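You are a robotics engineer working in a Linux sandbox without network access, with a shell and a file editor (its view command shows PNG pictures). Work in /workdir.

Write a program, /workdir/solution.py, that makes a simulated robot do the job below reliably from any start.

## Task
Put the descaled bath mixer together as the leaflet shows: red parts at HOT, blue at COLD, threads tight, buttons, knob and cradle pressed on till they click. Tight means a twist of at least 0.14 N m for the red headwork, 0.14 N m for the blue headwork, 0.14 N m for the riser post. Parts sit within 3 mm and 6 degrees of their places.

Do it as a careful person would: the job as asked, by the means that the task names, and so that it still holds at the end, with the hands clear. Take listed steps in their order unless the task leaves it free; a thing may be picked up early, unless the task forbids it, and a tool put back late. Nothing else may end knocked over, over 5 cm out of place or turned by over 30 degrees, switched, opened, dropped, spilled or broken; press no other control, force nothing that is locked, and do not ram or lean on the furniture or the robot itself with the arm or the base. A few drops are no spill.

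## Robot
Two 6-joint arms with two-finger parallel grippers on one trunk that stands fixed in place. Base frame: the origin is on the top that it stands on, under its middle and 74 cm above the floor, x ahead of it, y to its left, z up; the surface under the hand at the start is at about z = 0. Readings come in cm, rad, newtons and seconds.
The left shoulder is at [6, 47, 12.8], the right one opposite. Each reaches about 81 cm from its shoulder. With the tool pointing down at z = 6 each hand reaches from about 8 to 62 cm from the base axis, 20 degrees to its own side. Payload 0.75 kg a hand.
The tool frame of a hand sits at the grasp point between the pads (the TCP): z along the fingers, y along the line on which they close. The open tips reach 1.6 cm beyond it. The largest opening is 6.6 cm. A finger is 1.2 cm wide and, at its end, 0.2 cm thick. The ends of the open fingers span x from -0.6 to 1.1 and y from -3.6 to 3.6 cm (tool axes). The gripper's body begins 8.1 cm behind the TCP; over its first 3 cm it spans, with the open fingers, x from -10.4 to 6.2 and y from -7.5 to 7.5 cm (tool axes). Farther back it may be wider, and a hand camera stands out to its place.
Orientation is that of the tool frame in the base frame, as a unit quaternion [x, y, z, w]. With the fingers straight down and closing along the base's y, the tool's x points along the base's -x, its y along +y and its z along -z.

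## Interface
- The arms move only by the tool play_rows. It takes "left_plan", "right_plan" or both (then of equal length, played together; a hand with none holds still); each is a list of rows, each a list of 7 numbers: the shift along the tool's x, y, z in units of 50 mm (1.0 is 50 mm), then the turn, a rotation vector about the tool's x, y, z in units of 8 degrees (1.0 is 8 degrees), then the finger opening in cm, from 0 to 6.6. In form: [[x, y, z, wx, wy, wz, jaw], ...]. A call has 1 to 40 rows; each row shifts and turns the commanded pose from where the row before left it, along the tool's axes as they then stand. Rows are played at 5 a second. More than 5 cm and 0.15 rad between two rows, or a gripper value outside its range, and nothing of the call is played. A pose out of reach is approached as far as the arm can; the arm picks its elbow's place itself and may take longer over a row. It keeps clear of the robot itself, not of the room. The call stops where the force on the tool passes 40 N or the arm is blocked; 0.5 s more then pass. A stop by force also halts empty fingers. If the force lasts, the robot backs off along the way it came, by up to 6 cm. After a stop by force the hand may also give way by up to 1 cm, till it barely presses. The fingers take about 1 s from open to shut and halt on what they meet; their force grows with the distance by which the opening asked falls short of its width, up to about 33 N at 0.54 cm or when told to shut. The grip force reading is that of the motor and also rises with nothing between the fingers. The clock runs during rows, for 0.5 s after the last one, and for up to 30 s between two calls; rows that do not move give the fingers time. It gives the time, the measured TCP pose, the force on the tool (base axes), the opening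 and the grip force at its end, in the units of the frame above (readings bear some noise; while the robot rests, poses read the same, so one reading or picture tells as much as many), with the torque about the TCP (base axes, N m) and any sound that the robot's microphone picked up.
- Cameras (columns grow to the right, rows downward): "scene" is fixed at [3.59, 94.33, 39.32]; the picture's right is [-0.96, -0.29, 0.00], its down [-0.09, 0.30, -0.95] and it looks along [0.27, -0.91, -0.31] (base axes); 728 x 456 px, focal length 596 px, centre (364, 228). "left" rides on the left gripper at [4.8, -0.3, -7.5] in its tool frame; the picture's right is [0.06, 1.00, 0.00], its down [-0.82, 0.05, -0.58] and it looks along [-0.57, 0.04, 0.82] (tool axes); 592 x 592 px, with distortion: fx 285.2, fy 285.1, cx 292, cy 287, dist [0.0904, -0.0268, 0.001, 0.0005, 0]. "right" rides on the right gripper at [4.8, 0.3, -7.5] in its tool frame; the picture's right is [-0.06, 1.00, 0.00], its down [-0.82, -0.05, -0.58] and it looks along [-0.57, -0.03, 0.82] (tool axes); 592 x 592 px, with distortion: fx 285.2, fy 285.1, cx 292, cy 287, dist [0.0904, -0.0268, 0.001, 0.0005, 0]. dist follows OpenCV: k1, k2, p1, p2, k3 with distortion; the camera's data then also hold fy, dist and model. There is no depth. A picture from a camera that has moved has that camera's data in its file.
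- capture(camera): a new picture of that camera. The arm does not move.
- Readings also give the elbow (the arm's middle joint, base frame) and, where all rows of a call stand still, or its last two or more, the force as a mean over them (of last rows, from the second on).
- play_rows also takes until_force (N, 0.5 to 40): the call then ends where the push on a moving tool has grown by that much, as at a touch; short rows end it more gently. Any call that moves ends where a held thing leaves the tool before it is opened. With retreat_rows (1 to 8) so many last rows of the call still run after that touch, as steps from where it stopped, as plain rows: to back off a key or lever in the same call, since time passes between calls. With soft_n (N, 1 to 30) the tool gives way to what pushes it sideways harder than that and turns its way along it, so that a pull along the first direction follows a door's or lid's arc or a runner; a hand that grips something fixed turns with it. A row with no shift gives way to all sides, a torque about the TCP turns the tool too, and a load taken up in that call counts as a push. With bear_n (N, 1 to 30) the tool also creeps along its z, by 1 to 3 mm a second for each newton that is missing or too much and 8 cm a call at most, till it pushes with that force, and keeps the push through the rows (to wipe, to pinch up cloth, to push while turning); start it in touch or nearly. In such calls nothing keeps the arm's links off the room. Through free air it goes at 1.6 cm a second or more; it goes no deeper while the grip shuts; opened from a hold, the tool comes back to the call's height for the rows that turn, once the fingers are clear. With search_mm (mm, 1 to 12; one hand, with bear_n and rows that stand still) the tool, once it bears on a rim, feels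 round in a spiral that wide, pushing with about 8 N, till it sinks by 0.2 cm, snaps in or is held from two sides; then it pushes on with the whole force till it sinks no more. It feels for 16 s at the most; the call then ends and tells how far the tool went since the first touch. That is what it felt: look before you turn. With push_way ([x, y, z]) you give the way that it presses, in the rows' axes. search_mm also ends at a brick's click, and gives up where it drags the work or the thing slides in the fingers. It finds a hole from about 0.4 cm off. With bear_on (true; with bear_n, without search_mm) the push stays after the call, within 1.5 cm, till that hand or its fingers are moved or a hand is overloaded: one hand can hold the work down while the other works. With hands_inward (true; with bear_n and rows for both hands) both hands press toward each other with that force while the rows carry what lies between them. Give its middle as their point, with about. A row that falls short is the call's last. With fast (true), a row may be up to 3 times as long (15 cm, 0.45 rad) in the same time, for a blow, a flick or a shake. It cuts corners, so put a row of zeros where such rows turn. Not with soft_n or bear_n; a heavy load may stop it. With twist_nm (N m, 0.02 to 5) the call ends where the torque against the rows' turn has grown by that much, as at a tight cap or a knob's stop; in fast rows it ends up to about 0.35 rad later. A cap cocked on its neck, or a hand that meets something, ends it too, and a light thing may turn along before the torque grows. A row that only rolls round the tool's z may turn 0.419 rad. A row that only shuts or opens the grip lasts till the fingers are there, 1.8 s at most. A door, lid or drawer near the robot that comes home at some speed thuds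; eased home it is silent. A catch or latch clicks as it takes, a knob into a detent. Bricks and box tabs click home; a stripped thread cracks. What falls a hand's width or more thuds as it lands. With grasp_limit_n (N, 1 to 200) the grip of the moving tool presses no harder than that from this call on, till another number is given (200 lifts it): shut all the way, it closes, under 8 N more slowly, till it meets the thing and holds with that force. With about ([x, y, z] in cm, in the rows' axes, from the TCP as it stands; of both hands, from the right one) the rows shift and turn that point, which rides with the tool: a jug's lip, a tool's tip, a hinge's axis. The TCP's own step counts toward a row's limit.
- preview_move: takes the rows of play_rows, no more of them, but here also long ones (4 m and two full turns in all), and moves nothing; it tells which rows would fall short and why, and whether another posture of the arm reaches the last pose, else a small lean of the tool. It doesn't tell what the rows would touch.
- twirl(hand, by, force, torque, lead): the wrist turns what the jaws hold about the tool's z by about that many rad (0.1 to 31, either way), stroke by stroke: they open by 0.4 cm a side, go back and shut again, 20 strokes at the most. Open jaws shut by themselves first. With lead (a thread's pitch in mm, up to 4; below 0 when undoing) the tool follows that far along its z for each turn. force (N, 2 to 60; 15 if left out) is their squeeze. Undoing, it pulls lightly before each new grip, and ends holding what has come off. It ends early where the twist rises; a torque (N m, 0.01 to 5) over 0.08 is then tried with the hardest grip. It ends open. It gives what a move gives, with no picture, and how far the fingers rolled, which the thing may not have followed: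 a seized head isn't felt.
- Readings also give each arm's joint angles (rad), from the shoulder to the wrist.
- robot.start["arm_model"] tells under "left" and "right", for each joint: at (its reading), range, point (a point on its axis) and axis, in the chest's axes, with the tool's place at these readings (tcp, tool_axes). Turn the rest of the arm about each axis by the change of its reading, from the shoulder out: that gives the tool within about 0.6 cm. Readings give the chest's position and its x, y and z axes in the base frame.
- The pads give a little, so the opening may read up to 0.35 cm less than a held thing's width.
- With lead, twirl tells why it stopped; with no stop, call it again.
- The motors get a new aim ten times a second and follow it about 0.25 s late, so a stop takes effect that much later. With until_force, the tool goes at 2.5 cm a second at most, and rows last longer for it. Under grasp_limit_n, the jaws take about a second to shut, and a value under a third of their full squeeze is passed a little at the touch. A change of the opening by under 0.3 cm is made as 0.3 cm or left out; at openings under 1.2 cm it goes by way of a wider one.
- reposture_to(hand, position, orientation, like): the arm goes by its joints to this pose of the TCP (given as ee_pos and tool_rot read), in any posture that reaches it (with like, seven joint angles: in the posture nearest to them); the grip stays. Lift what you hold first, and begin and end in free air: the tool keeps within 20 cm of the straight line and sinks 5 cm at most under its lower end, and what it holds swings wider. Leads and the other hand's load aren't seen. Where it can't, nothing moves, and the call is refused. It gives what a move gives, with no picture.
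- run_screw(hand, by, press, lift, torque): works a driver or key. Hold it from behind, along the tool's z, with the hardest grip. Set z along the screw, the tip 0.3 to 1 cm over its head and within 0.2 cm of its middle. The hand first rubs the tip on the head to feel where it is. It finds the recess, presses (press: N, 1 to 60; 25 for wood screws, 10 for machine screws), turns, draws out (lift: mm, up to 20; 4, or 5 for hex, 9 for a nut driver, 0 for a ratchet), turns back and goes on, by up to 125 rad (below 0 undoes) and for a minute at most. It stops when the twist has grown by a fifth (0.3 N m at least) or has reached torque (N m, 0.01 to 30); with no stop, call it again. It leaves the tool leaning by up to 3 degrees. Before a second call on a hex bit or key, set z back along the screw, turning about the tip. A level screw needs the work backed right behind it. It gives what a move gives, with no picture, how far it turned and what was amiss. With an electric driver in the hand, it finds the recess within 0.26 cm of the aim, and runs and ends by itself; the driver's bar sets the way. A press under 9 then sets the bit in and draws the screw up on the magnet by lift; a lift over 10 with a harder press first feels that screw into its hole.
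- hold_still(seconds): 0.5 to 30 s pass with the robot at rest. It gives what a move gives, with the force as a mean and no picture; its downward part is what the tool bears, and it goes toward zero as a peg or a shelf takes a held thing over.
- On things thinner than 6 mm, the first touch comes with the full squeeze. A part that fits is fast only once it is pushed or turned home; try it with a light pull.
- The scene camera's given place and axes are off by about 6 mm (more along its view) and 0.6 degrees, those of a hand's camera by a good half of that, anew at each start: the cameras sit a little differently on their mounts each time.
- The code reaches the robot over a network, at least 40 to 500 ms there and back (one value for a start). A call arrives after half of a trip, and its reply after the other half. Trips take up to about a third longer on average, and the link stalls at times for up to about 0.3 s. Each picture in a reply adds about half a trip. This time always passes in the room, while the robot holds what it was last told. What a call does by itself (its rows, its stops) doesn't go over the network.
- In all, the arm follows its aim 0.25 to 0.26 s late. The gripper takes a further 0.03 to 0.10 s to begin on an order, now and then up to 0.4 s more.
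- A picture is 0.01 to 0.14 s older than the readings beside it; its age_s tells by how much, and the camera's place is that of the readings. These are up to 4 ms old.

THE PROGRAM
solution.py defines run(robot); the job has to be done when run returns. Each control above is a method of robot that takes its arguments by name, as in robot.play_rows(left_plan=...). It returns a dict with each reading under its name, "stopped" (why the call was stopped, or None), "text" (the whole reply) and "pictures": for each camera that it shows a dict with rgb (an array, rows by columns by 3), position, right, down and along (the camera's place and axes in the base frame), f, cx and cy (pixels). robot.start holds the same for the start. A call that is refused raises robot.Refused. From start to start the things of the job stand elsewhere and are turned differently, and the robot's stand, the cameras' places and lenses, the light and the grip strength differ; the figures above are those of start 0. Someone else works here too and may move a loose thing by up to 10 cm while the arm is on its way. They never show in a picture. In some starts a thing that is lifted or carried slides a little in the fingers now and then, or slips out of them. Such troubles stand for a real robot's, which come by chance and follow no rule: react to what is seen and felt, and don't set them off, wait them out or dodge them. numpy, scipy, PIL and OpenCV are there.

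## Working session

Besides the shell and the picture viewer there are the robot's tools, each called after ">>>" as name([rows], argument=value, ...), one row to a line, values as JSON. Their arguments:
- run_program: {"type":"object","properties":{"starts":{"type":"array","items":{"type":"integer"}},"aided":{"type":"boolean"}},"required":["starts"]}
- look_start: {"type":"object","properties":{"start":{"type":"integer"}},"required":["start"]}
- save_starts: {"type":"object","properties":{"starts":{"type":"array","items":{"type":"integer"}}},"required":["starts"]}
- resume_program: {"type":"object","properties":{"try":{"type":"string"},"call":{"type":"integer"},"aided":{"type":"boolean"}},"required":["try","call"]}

Start 0 reads:
time: 0.0
left_ee_pos: [39.67, 30.56, 23.09]
left_tool_rot: [0.0, 1.0, 0.003, -0.005]
left_ft_force: [-0.1, -1.0, 0.2]
left_torque: [-0.01, 0.0, 0.0]
left_opening: 6.6
left_grasp_force: 0.0
left_joint angles: [0.454, 0.059, 0.0, 1.491, 0.0, 1.604, 0.454]
left_elbow: [12.89, 43.61, 42.4]
right_ee_pos: [28.8, -3.02, 25.18]
right_tool_rot: [-0.001, 1.0, -0.007, -0.005]
right_ft_force: [1.5, 1.6, 1.0]
right_torque: [0.0, 0.03, 0.0]
right_opening: 6.6
right_grasp_force: 0.1
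right_joint angles: [1.091, 0.609, 0.0, 0.583, 0.003, 1.969, 1.089]
right_elbow: [16.19, -27.41, 34.01]
chest position: [0.0, -0.03, 12.78]
chest axes: [[1.0, 0.0, 0.0], [0.0, 1.0, 0.0], [0.0, 0.0, 1.0]]
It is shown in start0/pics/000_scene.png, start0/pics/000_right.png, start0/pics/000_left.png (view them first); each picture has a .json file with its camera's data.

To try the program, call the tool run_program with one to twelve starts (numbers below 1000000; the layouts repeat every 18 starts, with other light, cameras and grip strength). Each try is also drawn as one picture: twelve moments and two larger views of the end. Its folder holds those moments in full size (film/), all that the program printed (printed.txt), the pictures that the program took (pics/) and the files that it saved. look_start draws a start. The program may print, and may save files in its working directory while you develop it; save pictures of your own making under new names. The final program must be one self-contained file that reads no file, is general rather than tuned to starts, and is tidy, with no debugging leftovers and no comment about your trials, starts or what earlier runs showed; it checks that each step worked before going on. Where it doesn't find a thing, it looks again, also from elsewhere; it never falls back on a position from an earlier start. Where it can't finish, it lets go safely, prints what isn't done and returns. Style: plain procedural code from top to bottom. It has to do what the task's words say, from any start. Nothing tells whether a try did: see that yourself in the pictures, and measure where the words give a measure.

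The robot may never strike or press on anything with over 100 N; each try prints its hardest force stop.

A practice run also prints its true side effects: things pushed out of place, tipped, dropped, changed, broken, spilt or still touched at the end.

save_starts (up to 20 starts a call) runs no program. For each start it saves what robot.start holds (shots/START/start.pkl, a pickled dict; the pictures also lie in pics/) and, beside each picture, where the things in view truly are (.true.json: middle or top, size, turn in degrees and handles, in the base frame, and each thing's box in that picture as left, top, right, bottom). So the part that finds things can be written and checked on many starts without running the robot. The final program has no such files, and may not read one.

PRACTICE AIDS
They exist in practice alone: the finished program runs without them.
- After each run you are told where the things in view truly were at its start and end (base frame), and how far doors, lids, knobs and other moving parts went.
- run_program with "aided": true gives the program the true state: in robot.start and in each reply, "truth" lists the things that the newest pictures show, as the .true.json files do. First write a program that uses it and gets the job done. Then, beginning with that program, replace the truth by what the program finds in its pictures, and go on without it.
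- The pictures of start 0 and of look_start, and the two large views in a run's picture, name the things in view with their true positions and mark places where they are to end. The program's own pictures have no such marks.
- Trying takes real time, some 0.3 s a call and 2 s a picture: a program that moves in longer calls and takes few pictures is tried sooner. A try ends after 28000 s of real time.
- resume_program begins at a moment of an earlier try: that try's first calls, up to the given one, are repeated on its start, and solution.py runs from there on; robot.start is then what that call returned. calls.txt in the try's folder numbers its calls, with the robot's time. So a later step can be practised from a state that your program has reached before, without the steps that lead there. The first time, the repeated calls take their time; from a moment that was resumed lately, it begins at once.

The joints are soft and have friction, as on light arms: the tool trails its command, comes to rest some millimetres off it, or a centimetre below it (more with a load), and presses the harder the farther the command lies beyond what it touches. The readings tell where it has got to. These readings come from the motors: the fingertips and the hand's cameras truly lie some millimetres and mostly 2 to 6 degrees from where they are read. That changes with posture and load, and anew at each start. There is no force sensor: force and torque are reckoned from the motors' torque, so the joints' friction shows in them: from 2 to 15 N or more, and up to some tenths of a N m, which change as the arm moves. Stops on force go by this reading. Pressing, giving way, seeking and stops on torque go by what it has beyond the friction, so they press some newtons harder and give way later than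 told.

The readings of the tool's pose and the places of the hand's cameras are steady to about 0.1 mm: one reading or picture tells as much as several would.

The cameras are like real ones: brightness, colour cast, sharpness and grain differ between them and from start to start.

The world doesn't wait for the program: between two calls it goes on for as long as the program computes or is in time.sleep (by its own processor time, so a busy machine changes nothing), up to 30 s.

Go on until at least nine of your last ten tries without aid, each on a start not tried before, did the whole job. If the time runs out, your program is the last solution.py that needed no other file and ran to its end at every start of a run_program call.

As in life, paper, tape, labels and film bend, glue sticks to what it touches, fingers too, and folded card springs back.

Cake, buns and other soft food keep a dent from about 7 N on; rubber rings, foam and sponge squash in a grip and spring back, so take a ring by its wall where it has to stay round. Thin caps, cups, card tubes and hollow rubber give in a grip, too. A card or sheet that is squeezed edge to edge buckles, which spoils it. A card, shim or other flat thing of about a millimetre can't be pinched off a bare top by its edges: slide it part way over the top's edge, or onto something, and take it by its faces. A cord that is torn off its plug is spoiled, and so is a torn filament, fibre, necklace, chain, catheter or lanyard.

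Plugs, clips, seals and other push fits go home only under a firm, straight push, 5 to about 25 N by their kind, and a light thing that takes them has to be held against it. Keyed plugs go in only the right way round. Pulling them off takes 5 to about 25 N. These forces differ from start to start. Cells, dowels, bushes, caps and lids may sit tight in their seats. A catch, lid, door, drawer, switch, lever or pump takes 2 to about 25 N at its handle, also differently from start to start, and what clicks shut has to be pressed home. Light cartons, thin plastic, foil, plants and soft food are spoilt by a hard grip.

```bash
cd /workdir; ls -laR . | head -50; cat start0/pics/*.json; nproc; free -g; python3 -c "import cv2, scipy, numpy; print(cv2.__version__, scipy.__version__, numpy.__version__)"; pip list 2>/dev/null
```

```text
.:
total 16
drwxr-xr-x  4 agent agent 4096 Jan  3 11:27 .
drwxr-xr-x 22 root  root  4096 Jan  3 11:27 ..
drwxr-xr-x  2 agent agent 4096 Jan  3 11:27 pics
drwxr-xr-x  3 agent agent 4096 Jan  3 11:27 start0

./pics:
total 8
drwxr-xr-x 2 agent agent 4096 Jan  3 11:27 .
drwxr-xr-x 4 agent agent 4096 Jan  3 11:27 ..

./start0:
total 12
drwxr-xr-x 3 agent agent 4096 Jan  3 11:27 .
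drwxr-xr-x 4 agent agent 4096 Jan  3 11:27 ..
drwxr-xr-x 2 agent agent 4096 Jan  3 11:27 pics

./start0/pics:
total 1564
drwxr-xr-x 2 agent agent   4096 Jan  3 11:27 .
drwxr-xr-x 3 agent agent   4096 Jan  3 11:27 ..
-rw-r--r-- 1 agent agent    271 Jan  1  1970 000_left.json
-rw-r--r-- 1 agent agent 505841 Jan  1  1970 000_left.png
-rw-r--r-- 1 agent agent    272 Jan  1  1970 000_right.json
-rw-r--r-- 1 agent agent 481508 Jan  1  1970 000_right.png
-rw-r--r-- 1 agent agent    193 Jan  1  1970 000_scene.json
-rw-r--r-- 1 agent agent 587717 Jan  1  1970 000_scene.png
{"position": [35.01, 30.22, 30.64], "right": [-0.0603, 0.9982, 0.0074], "down": [0.823, 0.0456, 0.5662], "along": [0.5649, 0.0402, -0.8242], "f": 285.2, "cx": 292.0, "cy": 287.0, "fy": 285.1, "dist": [0.0904, -0.0268, 0.001, 0.0005, 0], "model": "radial", "age_s": 0.139}{"position": [24.14, -2.52, 32.51], "right": [0.058, 0.9982, -0.0138], "down": [0.8226, -0.0399, 0.5672], "along": [0.5656, -0.0442, -0.8235], "f": 285.2, "cx": 292.0, "cy": 287.0, "fy": 285.1, "dist": [0.0904, -0.0268, 0.001, 0.0005, 0], "model": "radial", "age_s": 0.13}{"position": [3.59, 94.33, 39.32], "right": [-0.9574, -0.2889, 0.0], "down": [-0.0902, 0.2989, -0.95], "along": [0.2745, -0.9095, -0.3122], "f": 596.0, "cx": 364.0, "cy": 228.0, "age_s": 0.122}2
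               total        used        free      shared  buff/cache   available
Mem:               3           0           3           0           0           3
Swap:              0           0           0
4.12.0 1.16.1 2.3.5
```

View /workdir/start0/pics/000_scene.png

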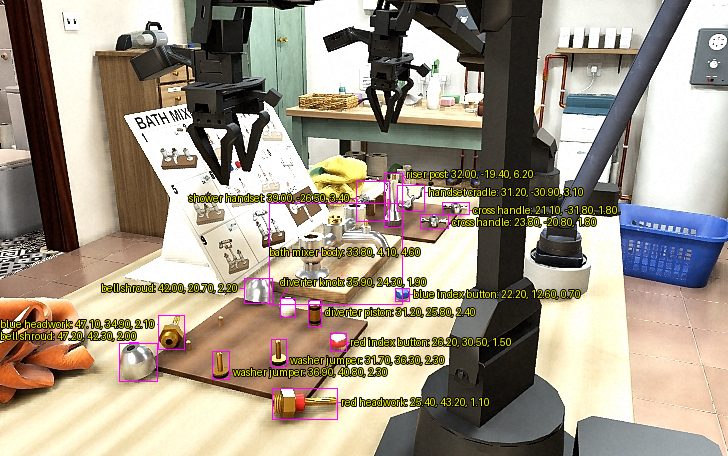

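View /workdir/start0/pics/000_right.png

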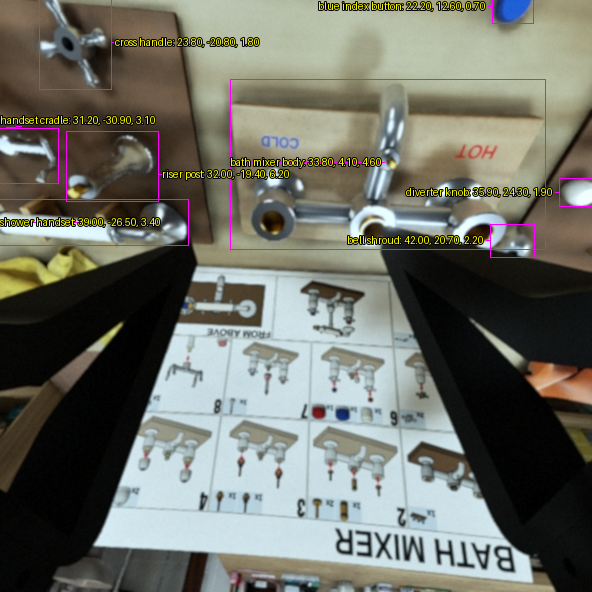

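View /workdir/start0/pics/000_left.png

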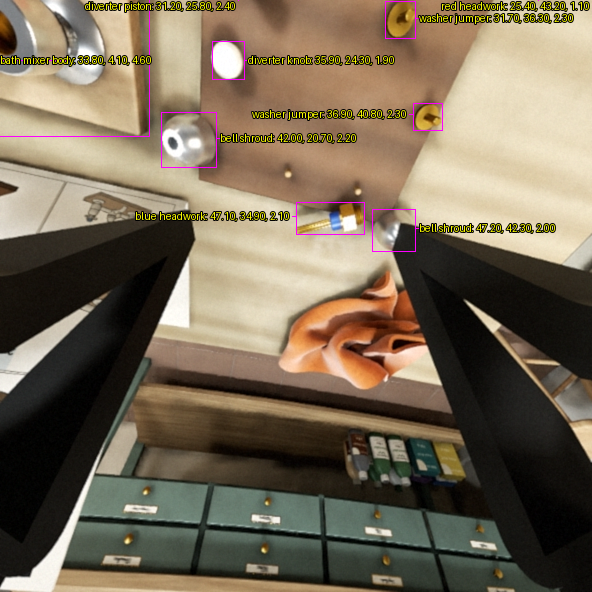

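>>> save_starts(starts=[0,1,2,3,4,5,6,7,8,9,10,11,12,13,14,15,16,17])

```text
shots/0: start.pkl, pics/000_scene.true.json, pics/000_right.true.json, pics/000_left.true.json
shots/1: start.pkl, pics/000_scene.true.json, pics/000_right.true.json, pics/000_left.true.json
shots/2: start.pkl, pics/000_scene.true.json, pics/000_right.true.json, pics/000_left.true.json
shots/3: start.pkl, pics/000_scene.true.json, pics/000_right.true.json, pics/000_left.true.json
shots/4: start.pkl, pics/000_scene.true.json, pics/000_right.true.json, pics/000_left.true.json
shots/5: start.pkl, pics/000_scene.true.json, pics/000_right.true.json, pics/000_left.true.json
shots/6: start.pkl, pics/000_scene.true.json, pics/000_right.true.json, pics/000_left.true.json
shots/7: start.pkl, pics/000_scene.true.json, pics/000_right.true.json, pics/000_left.true.json
shots/8: start.pkl, pics/000_scene.true.json, pics/000_right.true.json, pics/000_left.true.json
shots/9: start.pkl, pics/000_scene.true.json, pics/000_right.true.json, pics/000_left.true.json
shots/10: start.pkl, pics/000_scene.true.json, pics/000_right.true.json, pics/000_left.true.json
shots/11: start.pkl, pics/000_scene.true.json, pics/000_right.true.json, pics/000_left.true.json
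shots/12: start.pkl, pics/000_scene.true.json, pics/000_right.true.json, pics/000_left.true.json
shots/13: start.pkl, pics/000_scene.true.json, pics/000_right.true.json, pics/000_left.true.json
shots/14: start.pkl, pics/000_scene.true.json, pics/000_right.true.json, pics/000_left.true.json
shots/15: start.pkl, pics/000_scene.true.json, pics/000_right.true.json, pics/000_left.true.json
shots/16: start.pkl, pics/000_scene.true.json, pics/000_right.true.json, pics/000_left.true.json
shots/17: start.pkl, pics/000_scene.true.json, pics/000_right.true.json, pics/000_left.true.json
```

>>> look_start(start=1)

```text
time: 0.0
left_ee_pos: [29.93, 18.95, 28.35]
left_tool_rot: [0.001, 1.0, 0.005, -0.004]
left_ft_force: [-0.3, -0.8, -0.8]
left_torque: [0.0, 0.03, -0.01]
left_opening: 6.6
left_grasp_force: 0.1
left_joint angles: [0.864, 0.059, 0.0, 1.311, 0.002, 1.784, 0.862]
left_elbow: [10.99, 41.11, 42.41]
right_ee_pos: [34.03, -10.04, 22.9]
right_tool_rot: [-0.001, 1.0, -0.006, -0.004]
right_ft_force: [-0.7, 0.5, -0.5]
right_torque: [0.01, -0.01, 0.01]
right_opening: 6.6
right_grasp_force: 0.0
right_joint angles: [0.922, 0.396, 0.0, 1.018, 0.0, 1.744, 0.92]
right_elbow: [16.29, -33.4, 38.19]
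chest position: [0.01, 0.0, 12.79]
chest axes: [[1.0, 0.0, 0.0], [0.0, 1.0, 0.0], [0.0, 0.0, 1.0]]
pictures: runs/002_start1/pics/000_scene.png, runs/002_start1/pics/000_right.png, runs/002_start1/pics/000_left.png
```

```bash
cd /workdir; cat shots/0/pics/000_scene.true.json; echo; python3 -c "
import pickle
d=pickle.load(open('shots/0/start.pkl','rb'))
for k,v in d.items():
    if k=='pictures':
        for c,p in v.items(): print(c,{a:(b.shape if a=='rgb' else b) for a,b in p.items()})
    else: print(k,repr(v))
"; ls -R shots/0 runs
```

```text
{"time_s": 0.0, "things": [{"name": "bath mixer body", "centre": [33.8, 4.1, 4.6], "size": [27.0, 15.2, 9.2], "yaw": -94.0, "tilt": 0, "foot_top_z": [0.0, 9.3], "box": [269, 203, 402, 304]}, {"name": "washer jumper", "centre": [31.7, 36.3, 2.3], "size": [1.8, 1.8, 3.0], "yaw": -176.0, "tilt": 0, "foot_top_z": [0.8, 3.8], "box": [271, 339, 286, 366]}, {"name": "bell shroud", "centre": [47.2, 42.3, 2.0], "size": [4.1, 4.1, 3.1], "yaw": -56.0, "tilt": 13, "foot_top_z": [-0.1, 4.1], "box": [119, 343, 157, 381]}, {"name": "washer jumper", "centre": [36.9, 40.8, 2.3], "size": [1.8, 1.8, 3.0], "yaw": -4.0, "tilt": 0, "foot_top_z": [0.8, 3.8], "box": [212, 351, 229, 379]}, {"name": "bell shroud", "centre": [42.0, 20.7, 2.2], "size": [4.1, 4.1, 3.1], "yaw": 9.0, "tilt": 21, "foot_top_z": [-0.2, 4.5], "box": [244, 278, 272, 303]}, {"name": "diverter piston", "centre": [31.2, 25.8, 2.4], "size": [1.6, 1.6, 3.2], "yaw": -102.0, "tilt": 0, "foot_top_z": [0.8, 4.0], "box": [308, 300, 321, 326]}, {"name": "cross handle", "centre": [23.8, -20.8, 1.8], "size": [5.6, 5.6, 2.0], "yaw": -172.0, "tilt": 0, "foot_top_z": [0.8, 2.8], "box": [420, 214, 448, 228]}, {"name": "cross handle", "centre": [21.1, -31.8, 1.8], "size": [5.6, 5.6, 2.0], "yaw":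 -76.0, "tilt": 0, "foot_top_z": [0.8, 2.8], "box": [442, 202, 469, 214]}, {"name": "shower handset", "centre": [39.0, -26.5, 3.4], "size": [19.9, 5.2, 4.7], "yaw": -94.0, "tilt": 6, "foot_top_z": [0.8, 6.0], "box": [356, 181, 389, 221]}, {"name": "red headwork", "centre": [25.4, 43.2, 1.1], "size": [2.6, 3.0, 6.8], "yaw": 128.0, "tilt": 98, "foot_top_z": [-1.3, 3.5], "box": [272, 388, 337, 419]}, {"name": "red index button", "centre": [26.2, 30.5, 1.5], "size": [2.1, 2.1, 1.4], "yaw": 33.0, "tilt": 0, "foot_top_z": [0.8, 2.2], "box": [330, 333, 346, 351]}, {"name": "blue headwork", "centre": [47.1, 34.9, 2.1], "size": [2.6, 3.0, 6.8], "yaw": -26.0, "tilt": 90, "foot_top_z": [0.8, 3.4], "box": [158, 315, 184, 349]}, {"name": "blue index button", "centre": [22.2, 12.6, 0.7], "size": [2.1, 2.1, 1.4], "yaw": -145.0, "tilt": 0, "foot_top_z": [0.0, 1.4], "box": [395, 288, 409, 301]}, {"name": "diverter knob", "centre": [35.9, 24.3, 1.9], "size": [2.1, 2.1, 2.2], "yaw": 179.0, "tilt": 0, "foot_top_z": [0.8, 3.0], "box": [280, 298, 295, 317]}, {"name": "riser post", "centre": [32.0, -19.4, 6.2], "size": [3.6, 3.6, 10.7], "yaw": -94.0, "tilt": 0, "foot_top_z": [0.8, 11.5], "box": [384, 173, 402, 227]}, {"name": "handset cradle", "centre": [31.2, -30.9, 3.1], "size": [8.2, 4.5, 4.6], "yaw": -94.0, "tilt": 0, "foot_top_z": [0.8, 5.4], "box": [397, 185, 424, 211]}]}
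stopped None
text 'time: 0.0\nleft_ee_pos: [39.67, 30.56, 23.09]\nleft_tool_rot: [0.0, 1.0, 0.003, -0.005]\nleft_ft_force: [-0.1, -1.0, 0.2]\nleft_torque: [-0.01, 0.0, 0.0]\nleft_opening: 6.6\nleft_grasp_force: 0.0\nleft_joint angles: [0.454, 0.059, 0.0, 1.491, 0.0, 1.604, 0.454]\nleft_elbow: [12.89, 43.61, 42.4]\nright_ee_pos: [28.8, -3.02, 25.18]\nright_tool_rot: [-0.001, 1.0, -0.007, -0.005]\nright_ft_force: [1.5, 1.6, 1.0]\nright_torque: [0.0, 0.03, 0.0]\nright_opening: 6.6\nright_grasp_force: 0.1\nright_joint angles: [1.091, 0.609, 0.0, 0.583, 0.003, 1.969, 1.089]\nright_elbow: [16.19, -27.41, 34.01]\nchest position: [0.0, -0.03, 12.78]\nchest axes: [[1.0, 0.0, 0.0], [0.0, 1.0, 0.0], [0.0, 0.0, 1.0]]'
time 0.0
left_ee_pos [39.67, 30.56, 23.09]
left_tool_rot [0.0, 1.0, 0.003, -0.005]
left_ft_force [-0.1, -1.0, 0.2]
left_torque [-0.01, 0.0, 0.0]
left_opening 6.6
left_grasp_force 0.0
left_joint angles [0.454, 0.059, 0.0, 1.491, 0.0, 1.604, 0.454]
left_elbow [12.89, 43.61, 42.4]
right_ee_pos [28.8, -3.02, 25.18]
right_tool_rot [-0.001, 1.0, -0.007, -0.005]
right_ft_force [1.5, 1.6, 1.0]
right_torque [0.0, 0.03, 0.0]
right_opening 6.6
right_grasp_force 0.1
right_joint angles [1.091, 0.609, 0.0, 0.583, 0.003, 1.969, 1.089]
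right_elbow [16.19, -27.41, 34.01]
chest position [0.0, -0.03, 12.78]
chest axes [[1.0, 0.0, 0.0], [0.0, 1.0, 0.0], [0.0, 0.0, 1.0]]
scene {'position': array([ 3.59, 94.33, 39.32]), 'right': array([-0.9574, -0.2889,  0.    ]), 'down': array([-0.0902,  0.2989, -0.95  ]), 'along': array([ 0.2745, -0.9095, -0.3122]), 'f': 596.0, 'cx': 364.0, 'cy': 228.0, 'age_s': 0.122, 'rgb': (456, 728, 3)}
right {'position': array([24.14, -2.52, 32.51]), 'right': array([ 0.058 ,  0.9982, -0.0138]), 'down': array([ 0.8226, -0.0399,  0.5672]), 'along': array([ 0.5656, -0.0442, -0.8235]), 'f': 285.2, 'cx': 292.0, 'cy': 287.0, 'fy': 285.1, 'dist': array([ 0.0904, -0.0268,  0.001 ,  0.0005,  0.    ]), 'model': 'radial', 'age_s': 0.13, 'rgb': (592, 592, 3)}
left {'position': array([35.01, 30.22, 30.64]), 'right': array([-0.0603,  0.9982,  0.0074]), 'down': array([0.823 , 0.0456, 0.5662]), 'along': array([ 0.5649,  0.0402, -0.8242]), 'f': 285.2, 'cx': 292.0, 'cy': 287.0, 'fy': 285.1, 'dist': array([ 0.0904, -0.0268,  0.001 ,  0.0005,  0.    ]), 'model': 'radial', 'age_s': 0.139, 'rgb': (592, 592, 3)}
arm_model {'left': {'at': [0.45448, 0.05882, 0.0, 1.49034, -0.00052, 1.60483, 0.45431], 'range': [[-3.05433, 3.05433], [-1.81514, 1.22173], [0.0, 0.0], [0.03491, 3.10669], [-3.05433, 3.05433], [-1.8326, 2.19911], [-3.05433, 3.05433]], 'point': [[6.0, 47.0, -4.8], [6.0, 47.0, 0.0], [6.0, 47.0, 0.0], [12.93, 43.62, 29.6], [30.89, 34.84, 30.03], [39.87, 30.45, 30.25], [39.76, 30.51, 19.78]], 'axis': [[0.0, 0.0, -1.0], [0.439, 0.8985, 0.0], [0.0, 0.0, 0.0], [0.439, 0.8985, 0.0], [-0.8983, 0.4389, -0.0217], [0.439, 0.8985, 0.0005], [0.0109, -0.0059, 0.9999]], 'slides': [False, False, False, False, False, False, False], 'tcp': [39.67, 30.57, 10.28], 'tool_axes': [[-0.9999, -0.0007, 0.0101], [-0.0006, 1.0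, 0.0059], [-0.0101, 0.0059, -0.9999]]}, 'right': {'at': [1.09135, 0.60842, 0.0, 0.58207, 0.00314, 1.96821, 1.08978], 'range': [[-3.05433, 3.05433], [-1.81514, 1.22173], [0.0, 0.0], [0.03491, 3.10669], [-3.05433, 3.05433], [-1.8326, 2.19911], [-3.05433, 3.05433]], 'point': [[6.0, -47.0, -4.8], [6.0, -47.0, 0.0], [6.0, -47.0, 0.0], [16.16, -27.45, 21.22], [24.73, -10.97, 28.64], [29.01, -2.73, 32.35], [28.9, -2.88, 21.88]], 'axis': [[0.0, 0.0, 1.0], [-0.8873, 0.4613, 0.0], [0.0, 0.0, 0.0], [-0.8873, 0.4613, 0.0], [0.4283, 0.8239, 0.3711], [-0.8878, 0.4602, 0.0029], [-0.0106, -0.014, -0.9998]], 'slides': [False, False, False, False, False, False, False], 'tcp': [28.81, -3.01, 12.38], 'tool_axes': [[-1.0, -0.0019, 0.0098], [-0.002, 0.9999, -0.014], [-0.0098, -0.014, -0.9999]]}}
runs:
002_start1

runs/002_start1:
pics

runs/002_start1/pics:
000_left.json
000_left.png
000_right.json
000_right.png
000_scene.json
000_scene.png

shots/0:
pics
start.pkl

shots/0/pics:
000_left.json
000_left.png
000_left.true.json
000_right.json
000_right.png
000_right.true.json
000_scene.json
000_scene.png
000_scene.true.json
```

View /workdir/runs/002_start1/pics/000_scene.png

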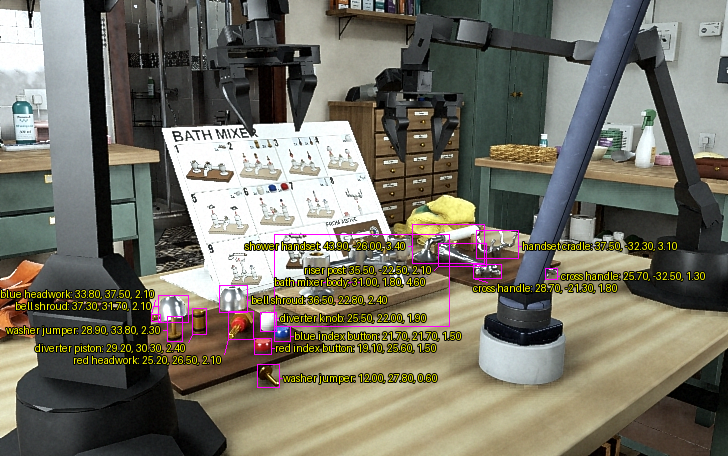

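```bash
cd /workdir; cat > tab.py <<'E'
import json,pickle,glob
for s in range(18):
    th={}
    for c in ['scene','left','right']:
        for t in json.load(open(f'shots/{s}/pics/000_{c}.true.json'))['things']:
            th[(t['name'],tuple(t['centre']))]=t
    d=pickle.load(open(f'shots/{s}/start.pkl','rb'))
    print('---',s,len(th),d['pictures']['scene']['position'],d['pictures']['scene']['f'],d['left_ee_pos'],d['right_ee_pos'],d['arm_model']['left']['point'][1],d['chest position'], d['pictures']['left']['f'])
    for k in sorted(th):
        t=th[k]; print('  ',t['name'][:16].ljust(16),t['centre'],t['size'] if s<3 else '',t['yaw'],t['tilt'],[x for x in t if x not in('name','centre','size','yaw','tilt','foot_top_z','box')] or '')
E
python3 tab.py
```

```text
--- 0 16 [ 3.59 94.33 39.32] 596.0 [39.67, 30.56, 23.09] [28.8, -3.02, 25.18] [6.0, 47.0, 0.0] [0.0, -0.03, 12.78] 285.2
   bath mixer body  [33.8, 4.1, 4.6] [27.0, 15.2, 9.2] -94.0 0 
   bell shroud      [42.0, 20.7, 2.2] [4.1, 4.1, 3.1] 9.0 21 
   bell shroud      [47.2, 42.3, 2.0] [4.1, 4.1, 3.1] -56.0 13 
   blue headwork    [47.1, 34.9, 2.1] [2.6, 3.0, 6.8] -26.0 90 
   blue index butto [22.2, 12.6, 0.7] [2.1, 2.1, 1.4] -145.0 0 
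   cross handle     [21.1, -31.8, 1.8] [5.6, 5.6, 2.0] -76.0 0 
   cross handle     [23.8, -20.8, 1.8] [5.6, 5.6, 2.0] -172.0 0 
   diverter knob    [35.9, 24.3, 1.9] [2.1, 2.1, 2.2] 179.0 0 
   diverter piston  [31.2, 25.8, 2.4] [1.6, 1.6, 3.2] -102.0 0 
   handset cradle   [31.2, -30.9, 3.1] [8.2, 4.5, 4.6] -94.0 0 
   red headwork     [25.4, 43.2, 1.1] [2.6, 3.0, 6.8] 128.0 98 
   red index button [26.2, 30.5, 1.5] [2.1, 2.1, 1.4] 33.0 0 
   riser post       [32.0, -19.4, 6.2] [3.6, 3.6, 10.7] -94.0 0 
   shower handset   [39.0, -26.5, 3.4] [19.9, 5.2, 4.7] -94.0 6 
   washer jumper    [31.7, 36.3, 2.3] [1.8, 1.8, 3.0] -176.0 0 
   washer jumper    [36.9, 40.8, 2.3] [1.8, 1.8, 3.0] -4.0 0 
--- 1 16 [-49.72  54.71  33.05] 626.4 [29.93, 18.95, 28.35] [34.03, -10.04, 22.9] [6.0, 47.0, 0.0] [0.01, 0.0, 12.79] 285.2
   bath mixer body  [31.0, 1.8, 4.6] [27.0, 15.2, 9.2] -80.0 0 
   bell shroud      [36.5, 22.8, 2.4] [4.1, 4.1, 3.1] -154.0 0 
   bell shroud      [37.3, 31.7, 2.1] [4.1, 4.1, 3.1] -161.0 18 
   blue headwork    [33.8, 37.5, 2.1] [2.6, 3.0, 6.8] -72.0 90 
   blue index butto [21.7, 21.7, 1.5] [2.1, 2.1, 1.4] 103.0 0 
   cross handle     [25.7, -32.5, 1.3] [5.6, 5.6, 2.0] -37.0 33 
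   cross handle     [28.7, -21.3, 1.8] [5.6, 5.6, 2.0] -79.0 0 
   diverter knob    [25.5, 22.0, 1.9] [2.1, 2.1, 2.2] -80.0 0 
   diverter piston  [29.2, 30.3, 2.4] [1.6, 1.6, 3.2] -96.0 0 
   handset cradle   [37.5, -32.3, 3.1] [8.2, 4.5, 4.6] -79.0 0 
   red headwork     [25.2, 26.5, 2.1] [2.6, 3.0, 6.8] 141.0 90 
   red index button [19.1, 25.6, 1.5] [2.1, 2.1, 1.4] -80.0 0 
   riser post       [35.5, -22.5, 2.1] [3.6, 3.6, 10.7] 122.0 96 
   shower handset   [43.9, -26.0, 3.4] [19.9, 5.2, 4.7] -79.0 7 
   washer jumper    [12.0, 27.8, 0.6] [1.8, 1.8, 3.0] -87.0 104 
   washer jumper    [28.9, 33.8, 2.3] [1.8, 1.8, 3.0] -1.0 0 
--- 2 16 [-48.77  50.46  38.03] 626.4 [32.27, 14.77, 27.84] [33.43, -11.69, 22.97] [6.0, 47.0, 0.0] [0.01, 0.01, 12.8] 285.2
   bath mixer body  [27.8, -1.1, 4.6] [27.0, 15.2, 9.2] 117.0 0 
   bell shroud      [20.6, 33.4, 2.4] [4.1, 4.1, 3.1] -147.0 0 
   bell shroud      [23.4, 23.9, 2.4] [4.1, 4.1, 3.1] 115.0 0 
   blue headwork    [31.7, 25.5, 4.2] [2.6, 3.0, 6.8] -76.0 0 
   blue index butto [16.2, 14.4, 1.5] [2.1, 2.1, 1.4] 90.0 0 
   cross handle     [28.4, -25.8, 1.8] [5.6, 5.6, 2.0] 162.0 0 
   cross handle     [30.9, -39.4, 1.8] [5.6, 5.6, 2.0] 155.0 0 
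   diverter knob    [24.1, 17.6, 1.9] [2.1, 2.1, 2.2] -76.0 0 
   diverter piston  [28.5, 35.2, 2.4] [1.6, 1.6, 3.2] 140.0 0 
   handset cradle   [39.9, -36.4, 3.1] [8.2, 4.5, 4.6] -76.0 0 
   red headwork     [33.3, 33.6, 1.3] [2.6, 3.0, 6.8] 40.0 90 
   red index button [13.7, 19.5, 1.1] [2.1, 2.1, 1.4] -45.0 28 
   riser post       [37.0, -25.3, 6.2] [3.6, 3.6, 10.7] -76.0 0 
   shower handset   [45.9, -29.8, 3.4] [19.9, 5.2, 4.7] -76.0 6 
   washer jumper    [10.0, 22.6, 0.6] [1.8, 1.8, 3.0] -71.0 104 
   washer jumper    [16.1, 25.6, 2.3] [1.8, 1.8, 3.0] -76.0 0 
--- 3 16 [ 19.42 -89.1   51.52] 626.4 [30.99, 17.24, 23.17] [33.29, -12.12, 23.05] [6.0, 47.0, 0.0] [-0.01, -0.0, 12.78] 285.2
   bath mixer body  [35.4, 1.7, 4.6]  105.0 0 
   bell shroud      [24.4, 35.1, 2.4]  -75.0 0 
   bell shroud      [26.2, 28.3, 2.4]  -75.0 0 
   blue headwork    [33.1, 33.7, 1.8]  -36.0 101 
   blue index butto [20.2, 3.0, 0.7]  -40.0 0 
   cross handle     [32.5, -22.5, 1.8]  -79.0 0 
   cross handle     [34.1, -30.8, 1.8]  -79.0 0 
   diverter knob    [25.4, 22.2, 1.9]  -75.0 0 
   diverter piston  [32.4, 25.6, 2.4]  -109.0 0 
   handset cradle   [41.3, -33.5, 3.1]  -79.0 0 
   red headwork     [17.9, 34.8, 2.1]  -54.0 90 
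   red index button [16.0, 25.7, 1.5]  135.0 0 
   riser post       [39.1, -22.2, 6.2]  -79.0 0 
   shower handset   [47.7, -27.2, 3.4]  -79.0 6 
   washer jumper    [12.2, 32.2, 1.7]  80.0 28 
   washer jumper    [28.1, 39.8, 2.3]  44.0 0 
--- 4 16 [-41.69  51.32  53.63] 626.4 [35.28, 22.51, 23.03] [34.83, -6.46, 22.84] [6.0, 47.0, 0.0] [0.02, -0.01, 12.82] 285.2
   bath mixer body  [33.4, 2.5, 4.6]  -76.0 0 
   bell shroud      [27.6, 28.3, 2.4]  -76.0 0 
   bell shroud      [27.6, 35.7, 2.4]  133.0 0 
   blue headwork    [35.6, 26.0, 2.1]  -171.0 90 
   blue index butto [17.5, 19.8, 1.1]  12.0 31 
   cross handle     [30.8, -16.9, 1.8]  0.0 0 
   cross handle     [36.0, -35.3, 1.8]  21.0 0 
   diverter knob    [26.6, 22.2, 1.9]  -76.0 0 
   diverter piston  [32.3, 23.6, 2.4]  -76.0 0 
   handset cradle   [42.1, -31.9, 3.1]  -76.0 0 
   red headwork     [34.8, 34.6, 2.1]  -8.0 90 
   red index button [16.2, 24.3, 1.1]  -92.0 30 
   riser post       [39.3, -20.8, 6.2]  -76.0 0 
   shower handset   [48.2, -25.3, 3.4]  -76.0 6 
   washer jumper    [16.0, 35.3, 2.3]  5.0 0 
   washer jumper    [16.3, 31.8, 2.3]  141.0 0 
--- 5 16 [ 6.45 86.25 52.02] 626.4 [30.06, 18.76, 25.61] [34.48, -8.07, 22.83] [6.0, 47.0, 0.0] [-0.02, 0.02, 12.79] 285.2
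   bath mixer body  [33.0, 1.3, 4.6]  -95.0 0 
   bell shroud      [34.9, 39.0, 2.4]  -179.0 0 
   bell shroud      [35.7, 27.6, 2.4]  -95.0 0 
   blue headwork    [26.0, 31.3, 2.1]  -142.0 90 
   blue index butto [22.5, 12.7, 0.7]  72.0 0 
   cross handle     [18.2, -33.5, 1.1]  -65.0 4 
   cross handle     [24.7, -21.1, 1.8]  -95.0 0 
   diverter knob    [32.9, 22.2, 1.9]  -95.0 0 
   diverter piston  [41.2, 19.9, 2.4]  96.0 0 
   handset cradle   [30.2, -34.1, 3.1]  -95.0 0 
   red headwork     [40.8, 37.3, 2.1]  -23.0 90 
   red index button [22.8, 22.0, 0.7]  101.0 0 
   riser post       [33.1, -16.2, 2.6]  -41.0 90 
   shower handset   [38.0, -29.8, 3.4]  -95.0 6 
   washer jumper    [26.0, 37.7, 2.3]  -26.0 0 
   washer jumper    [34.3, 33.3, 2.3]  -47.0 0 
--- 6 16 [-23.63 -79.52  47.99] 626.4 [31.38, 16.57, 23.13] [33.1, -12.64, 23.07] [6.0, 47.0, 0.0] [-0.0, 0.0, 12.8] 285.2
   bath mixer body  [24.8, 1.1, 4.6]  -165.0 0 
   bell shroud      [18.2, 28.6, 2.1]  39.0 17 
   bell shroud      [31.3, 28.8, 2.4]  -156.0 0 
   blue headwork    [38.2, 18.9, 2.1]  53.0 90 
   blue index butto [17.9, 16.8, 1.0]  88.0 88 
   cross handle     [21.4, -34.0, 1.8]  100.0 0 
   cross handle     [24.1, -24.5, 1.8]  0.0 0 
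   diverter knob    [28.1, 19.0, 1.9]  -90.0 0 
   diverter piston  [38.3, 25.9, 2.4]  -162.0 0 
   handset cradle   [30.1, -37.9, 3.1]  -90.0 0 
   red headwork     [37.4, 31.7, 4.2]  -90.0 0 
   red index button [23.1, 22.2, 1.5]  134.0 0 
   riser post       [30.0, -26.4, 6.2]  -90.0 0 
   shower handset   [37.6, -32.9, 3.4]  -90.0 6 
   washer jumper    [22.4, 39.4, 0.6]  8.0 104 
   washer jumper    [25.4, 31.5, 2.3]  158.0 0 
--- 7 16 [-43.09  50.05  56.23] 626.4 [33.93, 10.37, 23.0] [31.94, -15.32, 23.06] [6.0, 47.0, 0.0] [-0.01, 0.01, 12.79] 285.2
   bath mixer body  [35.9, -2.9, 4.6]  -82.0 0 
   bell shroud      [36.9, 36.8, 2.1]  97.0 17 
   bell shroud      [38.4, 30.1, 2.4]  131.0 0 
   blue headwork    [25.8, 32.3, 2.1]  98.0 90 
   blue index butto [21.5, 8.7, 0.7]  -112.0 0 
   cross handle     [33.2, -35.3, 1.8]  -87.0 0 
   cross handle     [34.0, -20.7, 1.4]  -84.0 26 
   diverter knob    [32.1, 19.7, 1.9]  26.0 0 
   diverter piston  [18.2, 32.6, 0.8]  100.0 90 
   handset cradle   [39.9, -38.9, 3.1]  -87.0 0 
   red headwork     [41.3, 19.9, 2.1]  120.0 90 
   red index button [25.1, 21.4, 1.5]  -82.0 0 
   riser post       [30.2, -29.7, 1.8]  -167.0 101 
   shower handset   [47.2, -33.6, 3.4]  -87.0 6 
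   washer jumper    [21.6, 26.1, 2.3]  -149.0 0 
   washer jumper    [33.0, 28.4, 2.3]  -173.0 0 
--- 8 16 [-49.67 145.62  81.94] 626.4 [39.25, 29.42, 23.16] [28.82, -3.56, 27.52] [6.0, 47.0, 0.0] [0.02, 0.01, 12.8] 285.2
   bath mixer body  [27.7, 4.2, 4.6]  -16.0 0 
   bell shroud      [26.9, 45.2, 2.0]  -53.0 16 
   bell shroud      [34.0, 31.9, 2.4]  -93.0 0 
   blue headwork    [22.3, 35.3, 2.1]  175.0 90 
   cross handle     [21.2, -23.6, 1.8]  -100.0 0 
   cross handle     [22.7, -15.3, 1.8]  -100.0 0 
   diverter knob    [31.2, 26.4, 1.9]  -93.0 0 
   diverter piston  [39.9, 28.8, 2.4]  132.0 0 
   handset cradle   [26.8, -28.8, 3.1]  -100.0 0 
   red headwork     [45.2, 39.9, 2.1]  33.0 90 
   red index button [27.4, 29.9, 1.5]  -73.0 0 
   riser post       [28.9, -17.4, 6.2]  -100.0 0 
   shower handset   [35.1, -25.2, 3.4]  -100.0 6 
   valve parts boar [33.5, 33.5, 1.0]  -93.0 0 
   washer jumper    [36.4, 36.5, 2.3]  -147.0 0 
   washer jumper    [40.4, 42.4, 2.3]  -74.0 0 
--- 9 16 [-18.56 -68.99 116.37] 626.4 [35.08, 22.9, 23.07] [35.17, -4.28, 22.75] [6.0, 47.0, 0.0] [-0.0, 0.01, 12.81] 285.2
   bath mixer body  [30.3, 2.1, 4.6]  -85.0 0 
   bell shroud      [17.4, 37.1, 2.4]  -29.0 0 
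   bell shroud      [25.8, 21.9, 2.4]  -87.0 0 
   blue headwork    [37.0, 24.2, 2.1]  -166.0 90 
   blue index butto [20.2, 21.7, 1.5]  -31.0 0 
   cross handle     [24.2, -21.5, 1.8]  13.0 0 
   cross handle     [25.2, -30.1, 1.8]  2.0 0 
   diverter knob    [31.8, 17.5, 1.0]  -167.0 90 
   diverter piston  [29.1, 30.0, 2.4]  -69.0 0 
   handset cradle   [33.5, -33.3, 3.1]  -85.0 0 
   red headwork     [37.8, 37.6, 2.1]  -18.0 90 
   red index button [20.5, 26.8, 1.5]  -85.0 0 
   riser post       [33.0, -16.6, 1.7]  -33.0 91 
   shower handset   [40.5, -27.7, 3.4]  -85.0 6 
   washer jumper    [23.3, 37.1, 2.3]  -65.0 0 
   washer jumper    [36.3, 31.6, 2.3]  -98.0 0 
--- 10 16 [-57.55  48.03  41.93] 626.4 [35.57, 22.06, 22.95] [35.23, -3.81, 22.86] [6.0, 47.0, 0.0] [-0.0, 0.01, 12.8] 285.2
   bath mixer body  [30.8, 3.5, 4.6]  -76.0 0 
   bell shroud      [23.1, 36.1, 2.4]  -76.0 0 
   bell shroud      [28.6, 43.4, 2.1]  4.0 17 
   blue headwork    [34.0, 25.0, 2.1]  -63.0 90 
   blue index butto [19.4, 19.5, 1.5]  21.0 0 
   cross handle     [29.1, -32.1, 1.8]  -114.0 0 
   cross handle     [29.8, -20.1, 1.8]  -83.0 0 
   diverter knob    [28.9, 22.9, 1.9]  122.0 0 
   diverter piston  [29.8, 28.8, 2.4]  166.0 0 
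   handset cradle   [37.8, -31.7, 3.1]  -83.0 0 
   red headwork     [33.0, 33.1, 2.1]  -58.0 90 
   red index button [17.2, 26.4, 1.5]  -76.0 0 
   riser post       [36.4, -20.3, 6.2]  -83.0 0 
   shower handset   [44.6, -25.9, 3.4]  -83.0 6 
   washer jumper    [9.1, 33.1, 0.6]  164.0 104 
   washer jumper    [21.7, 27.7, 2.3]  -9.0 0 
--- 11 16 [ 2.22 91.88 36.63] 615.8 [31.33, 16.64, 27.83] [33.6, -11.21, 25.75] [6.0, 47.0, 0.0] [0.01, -0.01, 12.79] 285.2
   bath mixer body  [25.8, 0.8, 4.6]  -90.0 0 
   bath mixer leafl [53.5, -8.1, 13.3]  -94.0 0 
   bell shroud      [24.2, 40.5, 2.0]  26.0 13 
   bell shroud      [41.3, 31.9, 2.4]  98.0 0 
   blue headwork    [40.3, 21.3, 2.1]  -140.0 90 
   blue index butto [23.8, 19.2, 1.1]  121.0 26 
   cross handle     [20.7, -24.5, 1.8]  -91.0 0 
   diverter knob    [32.0, 22.2, 1.9]  -96.0 0 
   diverter piston  [35.3, 20.6, 2.4]  -121.0 0 
   handset cradle   [27.6, -34.0, 3.1]  -96.0 0 
   red headwork     [35.8, 39.5, 2.1]  127.0 90 
   red index button [24.9, 28.8, 1.5]  110.0 0 
   riser post       [29.2, -23.3, 2.1]  95.0 96 
   shower handset   [35.6, -29.9, 3.4]  -96.0 7 
   washer jumper    [29.1, 29.9, 2.3]  138.0 0 
   washer jumper    [30.5, 36.8, 2.3]  128.0 0 
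--- 12 16 [-36.37  48.84  52.1 ] 626.4 [31.53, 16.32, 23.17] [26.55, -11.81, 28.6] [6.0, 47.0, 0.0] [-0.02, 0.01, 12.79] 285.2
   bath mixer body  [30.2, -4.0, 4.6]  -173.0 0 
   bell shroud      [31.3, 24.0, 2.4]  -82.0 0 
   bell shroud      [41.8, 17.0, 2.1]  96.0 17 
   blue headwork    [42.9, 25.4, 1.0]  22.0 101 
   blue index butto [21.6, 11.6, 0.7]  -64.0 0 
   cross handle     [27.9, -18.3, 1.0]  -53.0 0 
   cross handle     [32.3, -35.7, 1.8]  -81.0 0 
   diverter knob    [29.8, 18.0, 1.9]  -82.0 0 
   diverter piston  [32.9, 34.5, 2.4]  112.0 0 
   handset cradle   [39.4, -38.5, 3.1]  -81.0 0 
   red headwork     [48.8, 29.3, 1.3]  -95.0 90 
   red index button [21.0, 22.8, 1.5]  44.0 0 
   riser post       [38.3, -30.3, 2.1]  -143.0 96 
   shower handset   [46.0, -32.4, 3.4]  -81.0 6 
   washer jumper    [26.0, 25.5, 2.3]  88.0 0 
   washer jumper    [37.1, 22.4, 2.3]  -34.0 0 
--- 13 16 [-46.53  49.36  55.62] 626.4 [38.6, 30.46, 23.06] [34.4, -8.35, 22.92] [6.0, 47.0, 0.0] [-0.03, -0.01, 12.8] 285.2
   bath mixer body  [33.3, 4.0, 4.6]  -76.0 0 
   bell shroud      [27.4, 29.8, 2.4]  -76.0 0 
   bell shroud      [34.4, 24.1, 2.4]  -130.0 0 
   blue headwork    [23.8, 43.2, 1.0]  103.0 101 
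   blue index butto [22.9, 18.6, 0.7]  78.0 0 
   cross handle     [32.6, -20.6, 1.8]  -80.0 0 
   cross handle     [34.0, -29.0, 1.8]  -80.0 0 
   diverter knob    [26.5, 23.7, 1.9]  -76.0 0 
   diverter piston  [35.9, 33.1, 2.4]  -125.0 0 
   handset cradle   [41.1, -31.8, 3.1]  -80.0 0 
   red headwork     [32.4, 38.3, 4.2]  -76.0 0 
   red index button [15.7, 25.4, 0.7]  13.0 0 
   riser post       [38.1, -10.3, 1.3]  115.0 96 
   shower handset   [47.7, -25.7, 3.4]  -80.0 6 
   washer jumper    [24.6, 35.4, 2.3]  -157.0 0 
   washer jumper    [37.0, 38.3, 1.7]  6.0 26 
--- 14 16 [  8.35 -91.78  38.56] 626.4 [31.08, 17.1, 26.64] [32.7, -13.62, 23.15] [6.0, 47.0, 0.0] [0.0, -0.0, 12.81] 285.2
   bath mixer body  [30.3, -5.4, 4.6]  9.0 0 
   bell shroud      [27.5, 25.1, 2.4]  -79.0 0 
   bell shroud      [36.5, 20.6, 2.4]  23.0 0 
   blue headwork    [35.1, 27.7, 2.1]  -78.0 90 
   blue index butto [17.7, 6.8, 0.7]  -158.0 0 
   cross handle     [28.7, -21.7, 1.8]  113.0 0 
   cross handle     [29.6, -34.9, 1.8]  76.0 0 
   diverter knob    [29.6, 19.7, 1.9]  144.0 0 
   diverter piston  [23.7, 35.1, 2.4]  -109.0 0 
   handset cradle   [37.7, -34.3, 3.1]  -82.0 0 
   red headwork     [33.0, 33.3, 4.2]  -79.0 0 
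   red index button [15.7, 19.2, 1.0]  -89.0 90 
   riser post       [36.1, -22.9, 6.2]  -82.0 0 
   shower handset   [44.4, -28.3, 3.4]  -82.0 6 
   washer jumper    [17.1, 29.2, 2.3]  -162.0 0 
   washer jumper    [26.3, 31.3, 2.3]  38.0 0 
--- 15 16 [-146.99 -198.38  110.78] 626.4 [32.65, 13.92, 22.96] [28.0, -7.55, 28.31] [6.0, 47.0, 0.0] [-0.0, -0.01, 12.8] 285.2
   bath mixer body  [35.6, -3.4, 4.6]  -96.0 0 
   bell shroud      [39.0, 22.9, 2.4]  -96.0 0 
   bell shroud      [49.3, 29.3, 2.4]  -68.0 0 
   blue headwork    [42.1, 27.6, 2.1]  -78.0 90 
   blue index butto [30.4, 18.2, 1.5]  -96.0 0 
   cross handle     [23.6, -38.4, 1.8]  170.0 0 
   cross handle     [25.3, -21.1, 1.8]  151.0 0 
   diverter knob    [39.2, 16.7, 1.9]  76.0 0 
   diverter piston  [31.3, 31.6, 2.4]  108.0 0 
   handset cradle   [31.9, -38.7, 3.1]  -96.0 0 
   red headwork     [38.7, 36.8, 1.0]  88.0 101 
   red index button [29.7, 22.9, 1.5]  97.0 0 
   riser post       [33.1, -27.3, 6.2]  -96.0 0 
   shower handset   [39.9, -34.6, 3.4]  -96.0 6 
   washer jumper    [25.0, 27.4, 0.6]  -97.0 104 
   washer jumper    [45.7, 17.9, 2.3]  -20.0 0 
--- 16 16 [-24.79  55.79  71.23] 626.4 [36.2, 20.93, 23.06] [34.39, -8.55, 22.93] [6.0, 47.0, 0.0] [-0.01, 0.02, 12.8] 285.2
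   bath mixer body  [32.4, -1.2, 4.6]  -127.0 0 
   bell shroud      [29.3, 34.6, 2.4]  -78.0 0 
   bell shroud      [30.7, 27.7, 2.4]  -78.0 0 
   blue headwork    [34.0, 22.5, 2.1]  -170.0 90 
   blue index butto [21.5, 16.1, 1.0]  -25.0 88 
   cross handle     [32.2, -31.3, 1.8]  177.0 0 
   cross handle     [33.7, -22.2, 1.8]  -78.0 0 
   diverter knob    [29.5, 21.6, 1.9]  -78.0 0 
   diverter piston  [39.4, 39.6, 1.6]  -178.0 0 
   handset cradle   [42.6, -33.1, 3.1]  -78.0 0 
   red headwork     [33.7, 39.7, 2.1]  150.0 90 
   red index button [23.0, 25.1, 1.5]  -78.0 0 
   riser post       [40.3, -21.9, 6.2]  -78.0 0 
   shower handset   [49.0, -26.8, 3.4]  -78.0 6 
   washer jumper    [22.0, 30.0, 2.3]  -78.0 0 
   washer jumper    [35.8, 33.2, 2.3]  -166.0 0 
--- 17 16 [  4.17 -87.42  32.66] 626.4 [34.82, 29.4, 23.06] [34.78, -6.6, 22.86] [6.0, 47.0, 0.0] [-0.02, 0.01, 12.81] 285.2
   bath mixer body  [38.0, 3.7, 4.6]  -87.0 0 
   bell shroud      [34.5, 29.6, 2.4]  -150.0 0 
   bell shroud      [34.8, 39.3, 2.4]  41.0 0 
   blue headwork    [42.5, 23.3, 2.1]  -149.0 90 
   blue index butto [24.7, 21.8, 0.7]  -59.0 0 
   cross handle     [31.0, -30.8, 1.8]  -88.0 0 
   cross handle     [32.6, -21.1, 1.8]  -89.0 0 
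   diverter knob    [34.2, 22.7, 1.9]  37.0 0 
   diverter piston  [25.6, 43.6, 0.8]  -178.0 90 
   handset cradle   [39.3, -33.5, 3.1]  -89.0 0 
   red headwork     [41.5, 41.3, 2.1]  152.0 90 
   red index button [29.2, 28.8, 1.5]  -87.0 0 
   riser post       [39.1, -22.0, 6.2]  -89.0 0 
   shower handset   [46.7, -28.5, 3.4]  -89.0 6 
   washer jumper    [28.7, 38.3, 2.3]  -87.0 0 
   washer jumper    [28.9, 33.8, 2.3]  -87.0 0 
```

```bash
cd /workdir; mkdir -p v; cat > mont.py <<'E'
import sys,cv2,numpy as np
def mont(files,out,cols=3,scale=1.0,labels=None):
    ims=[cv2.imread(f) if isinstance(f,str) else f for f in files]
    ims=[cv2.resize(i,None,fx=scale,fy=scale,interpolation=cv2.INTER_AREA if scale<1 else cv2.INTER_CUBIC) for i in ims]
    h=max(i.shape[0] for i in ims); w=max(i.shape[1] for i in ims)
    rows=(len(ims)+cols-1)//cols
    M=np.zeros((rows*h,cols*w,3),np.uint8)
    for k,i in enumerate(ims):
        M[k//cols*h:k//cols*h+i.shape[0],k%cols*w:k%cols*w+i.shape[1]]=i
        lab=labels[k] if labels else (files[k].split('/')[-1] if isinstance(files[k],str) else str(k))
        cv2.putText(M,lab,(k%cols*w+3,k//cols*h+14),0,0.45,(0,255,255),1)
    cv2.imwrite(out,M)
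if __name__=='__main__':
    mont(sys.argv[4:],sys.argv[1],int(sys.argv[2]),float(sys.argv[3]))
E
python3 - <<'E'
from mont import *
mont([f'shots/{s}/pics/000_scene.png' for s in range(18)],'v/a.png',3,0.8,[str(s) for s in range(18)])
E
```

```text
(no output)
```

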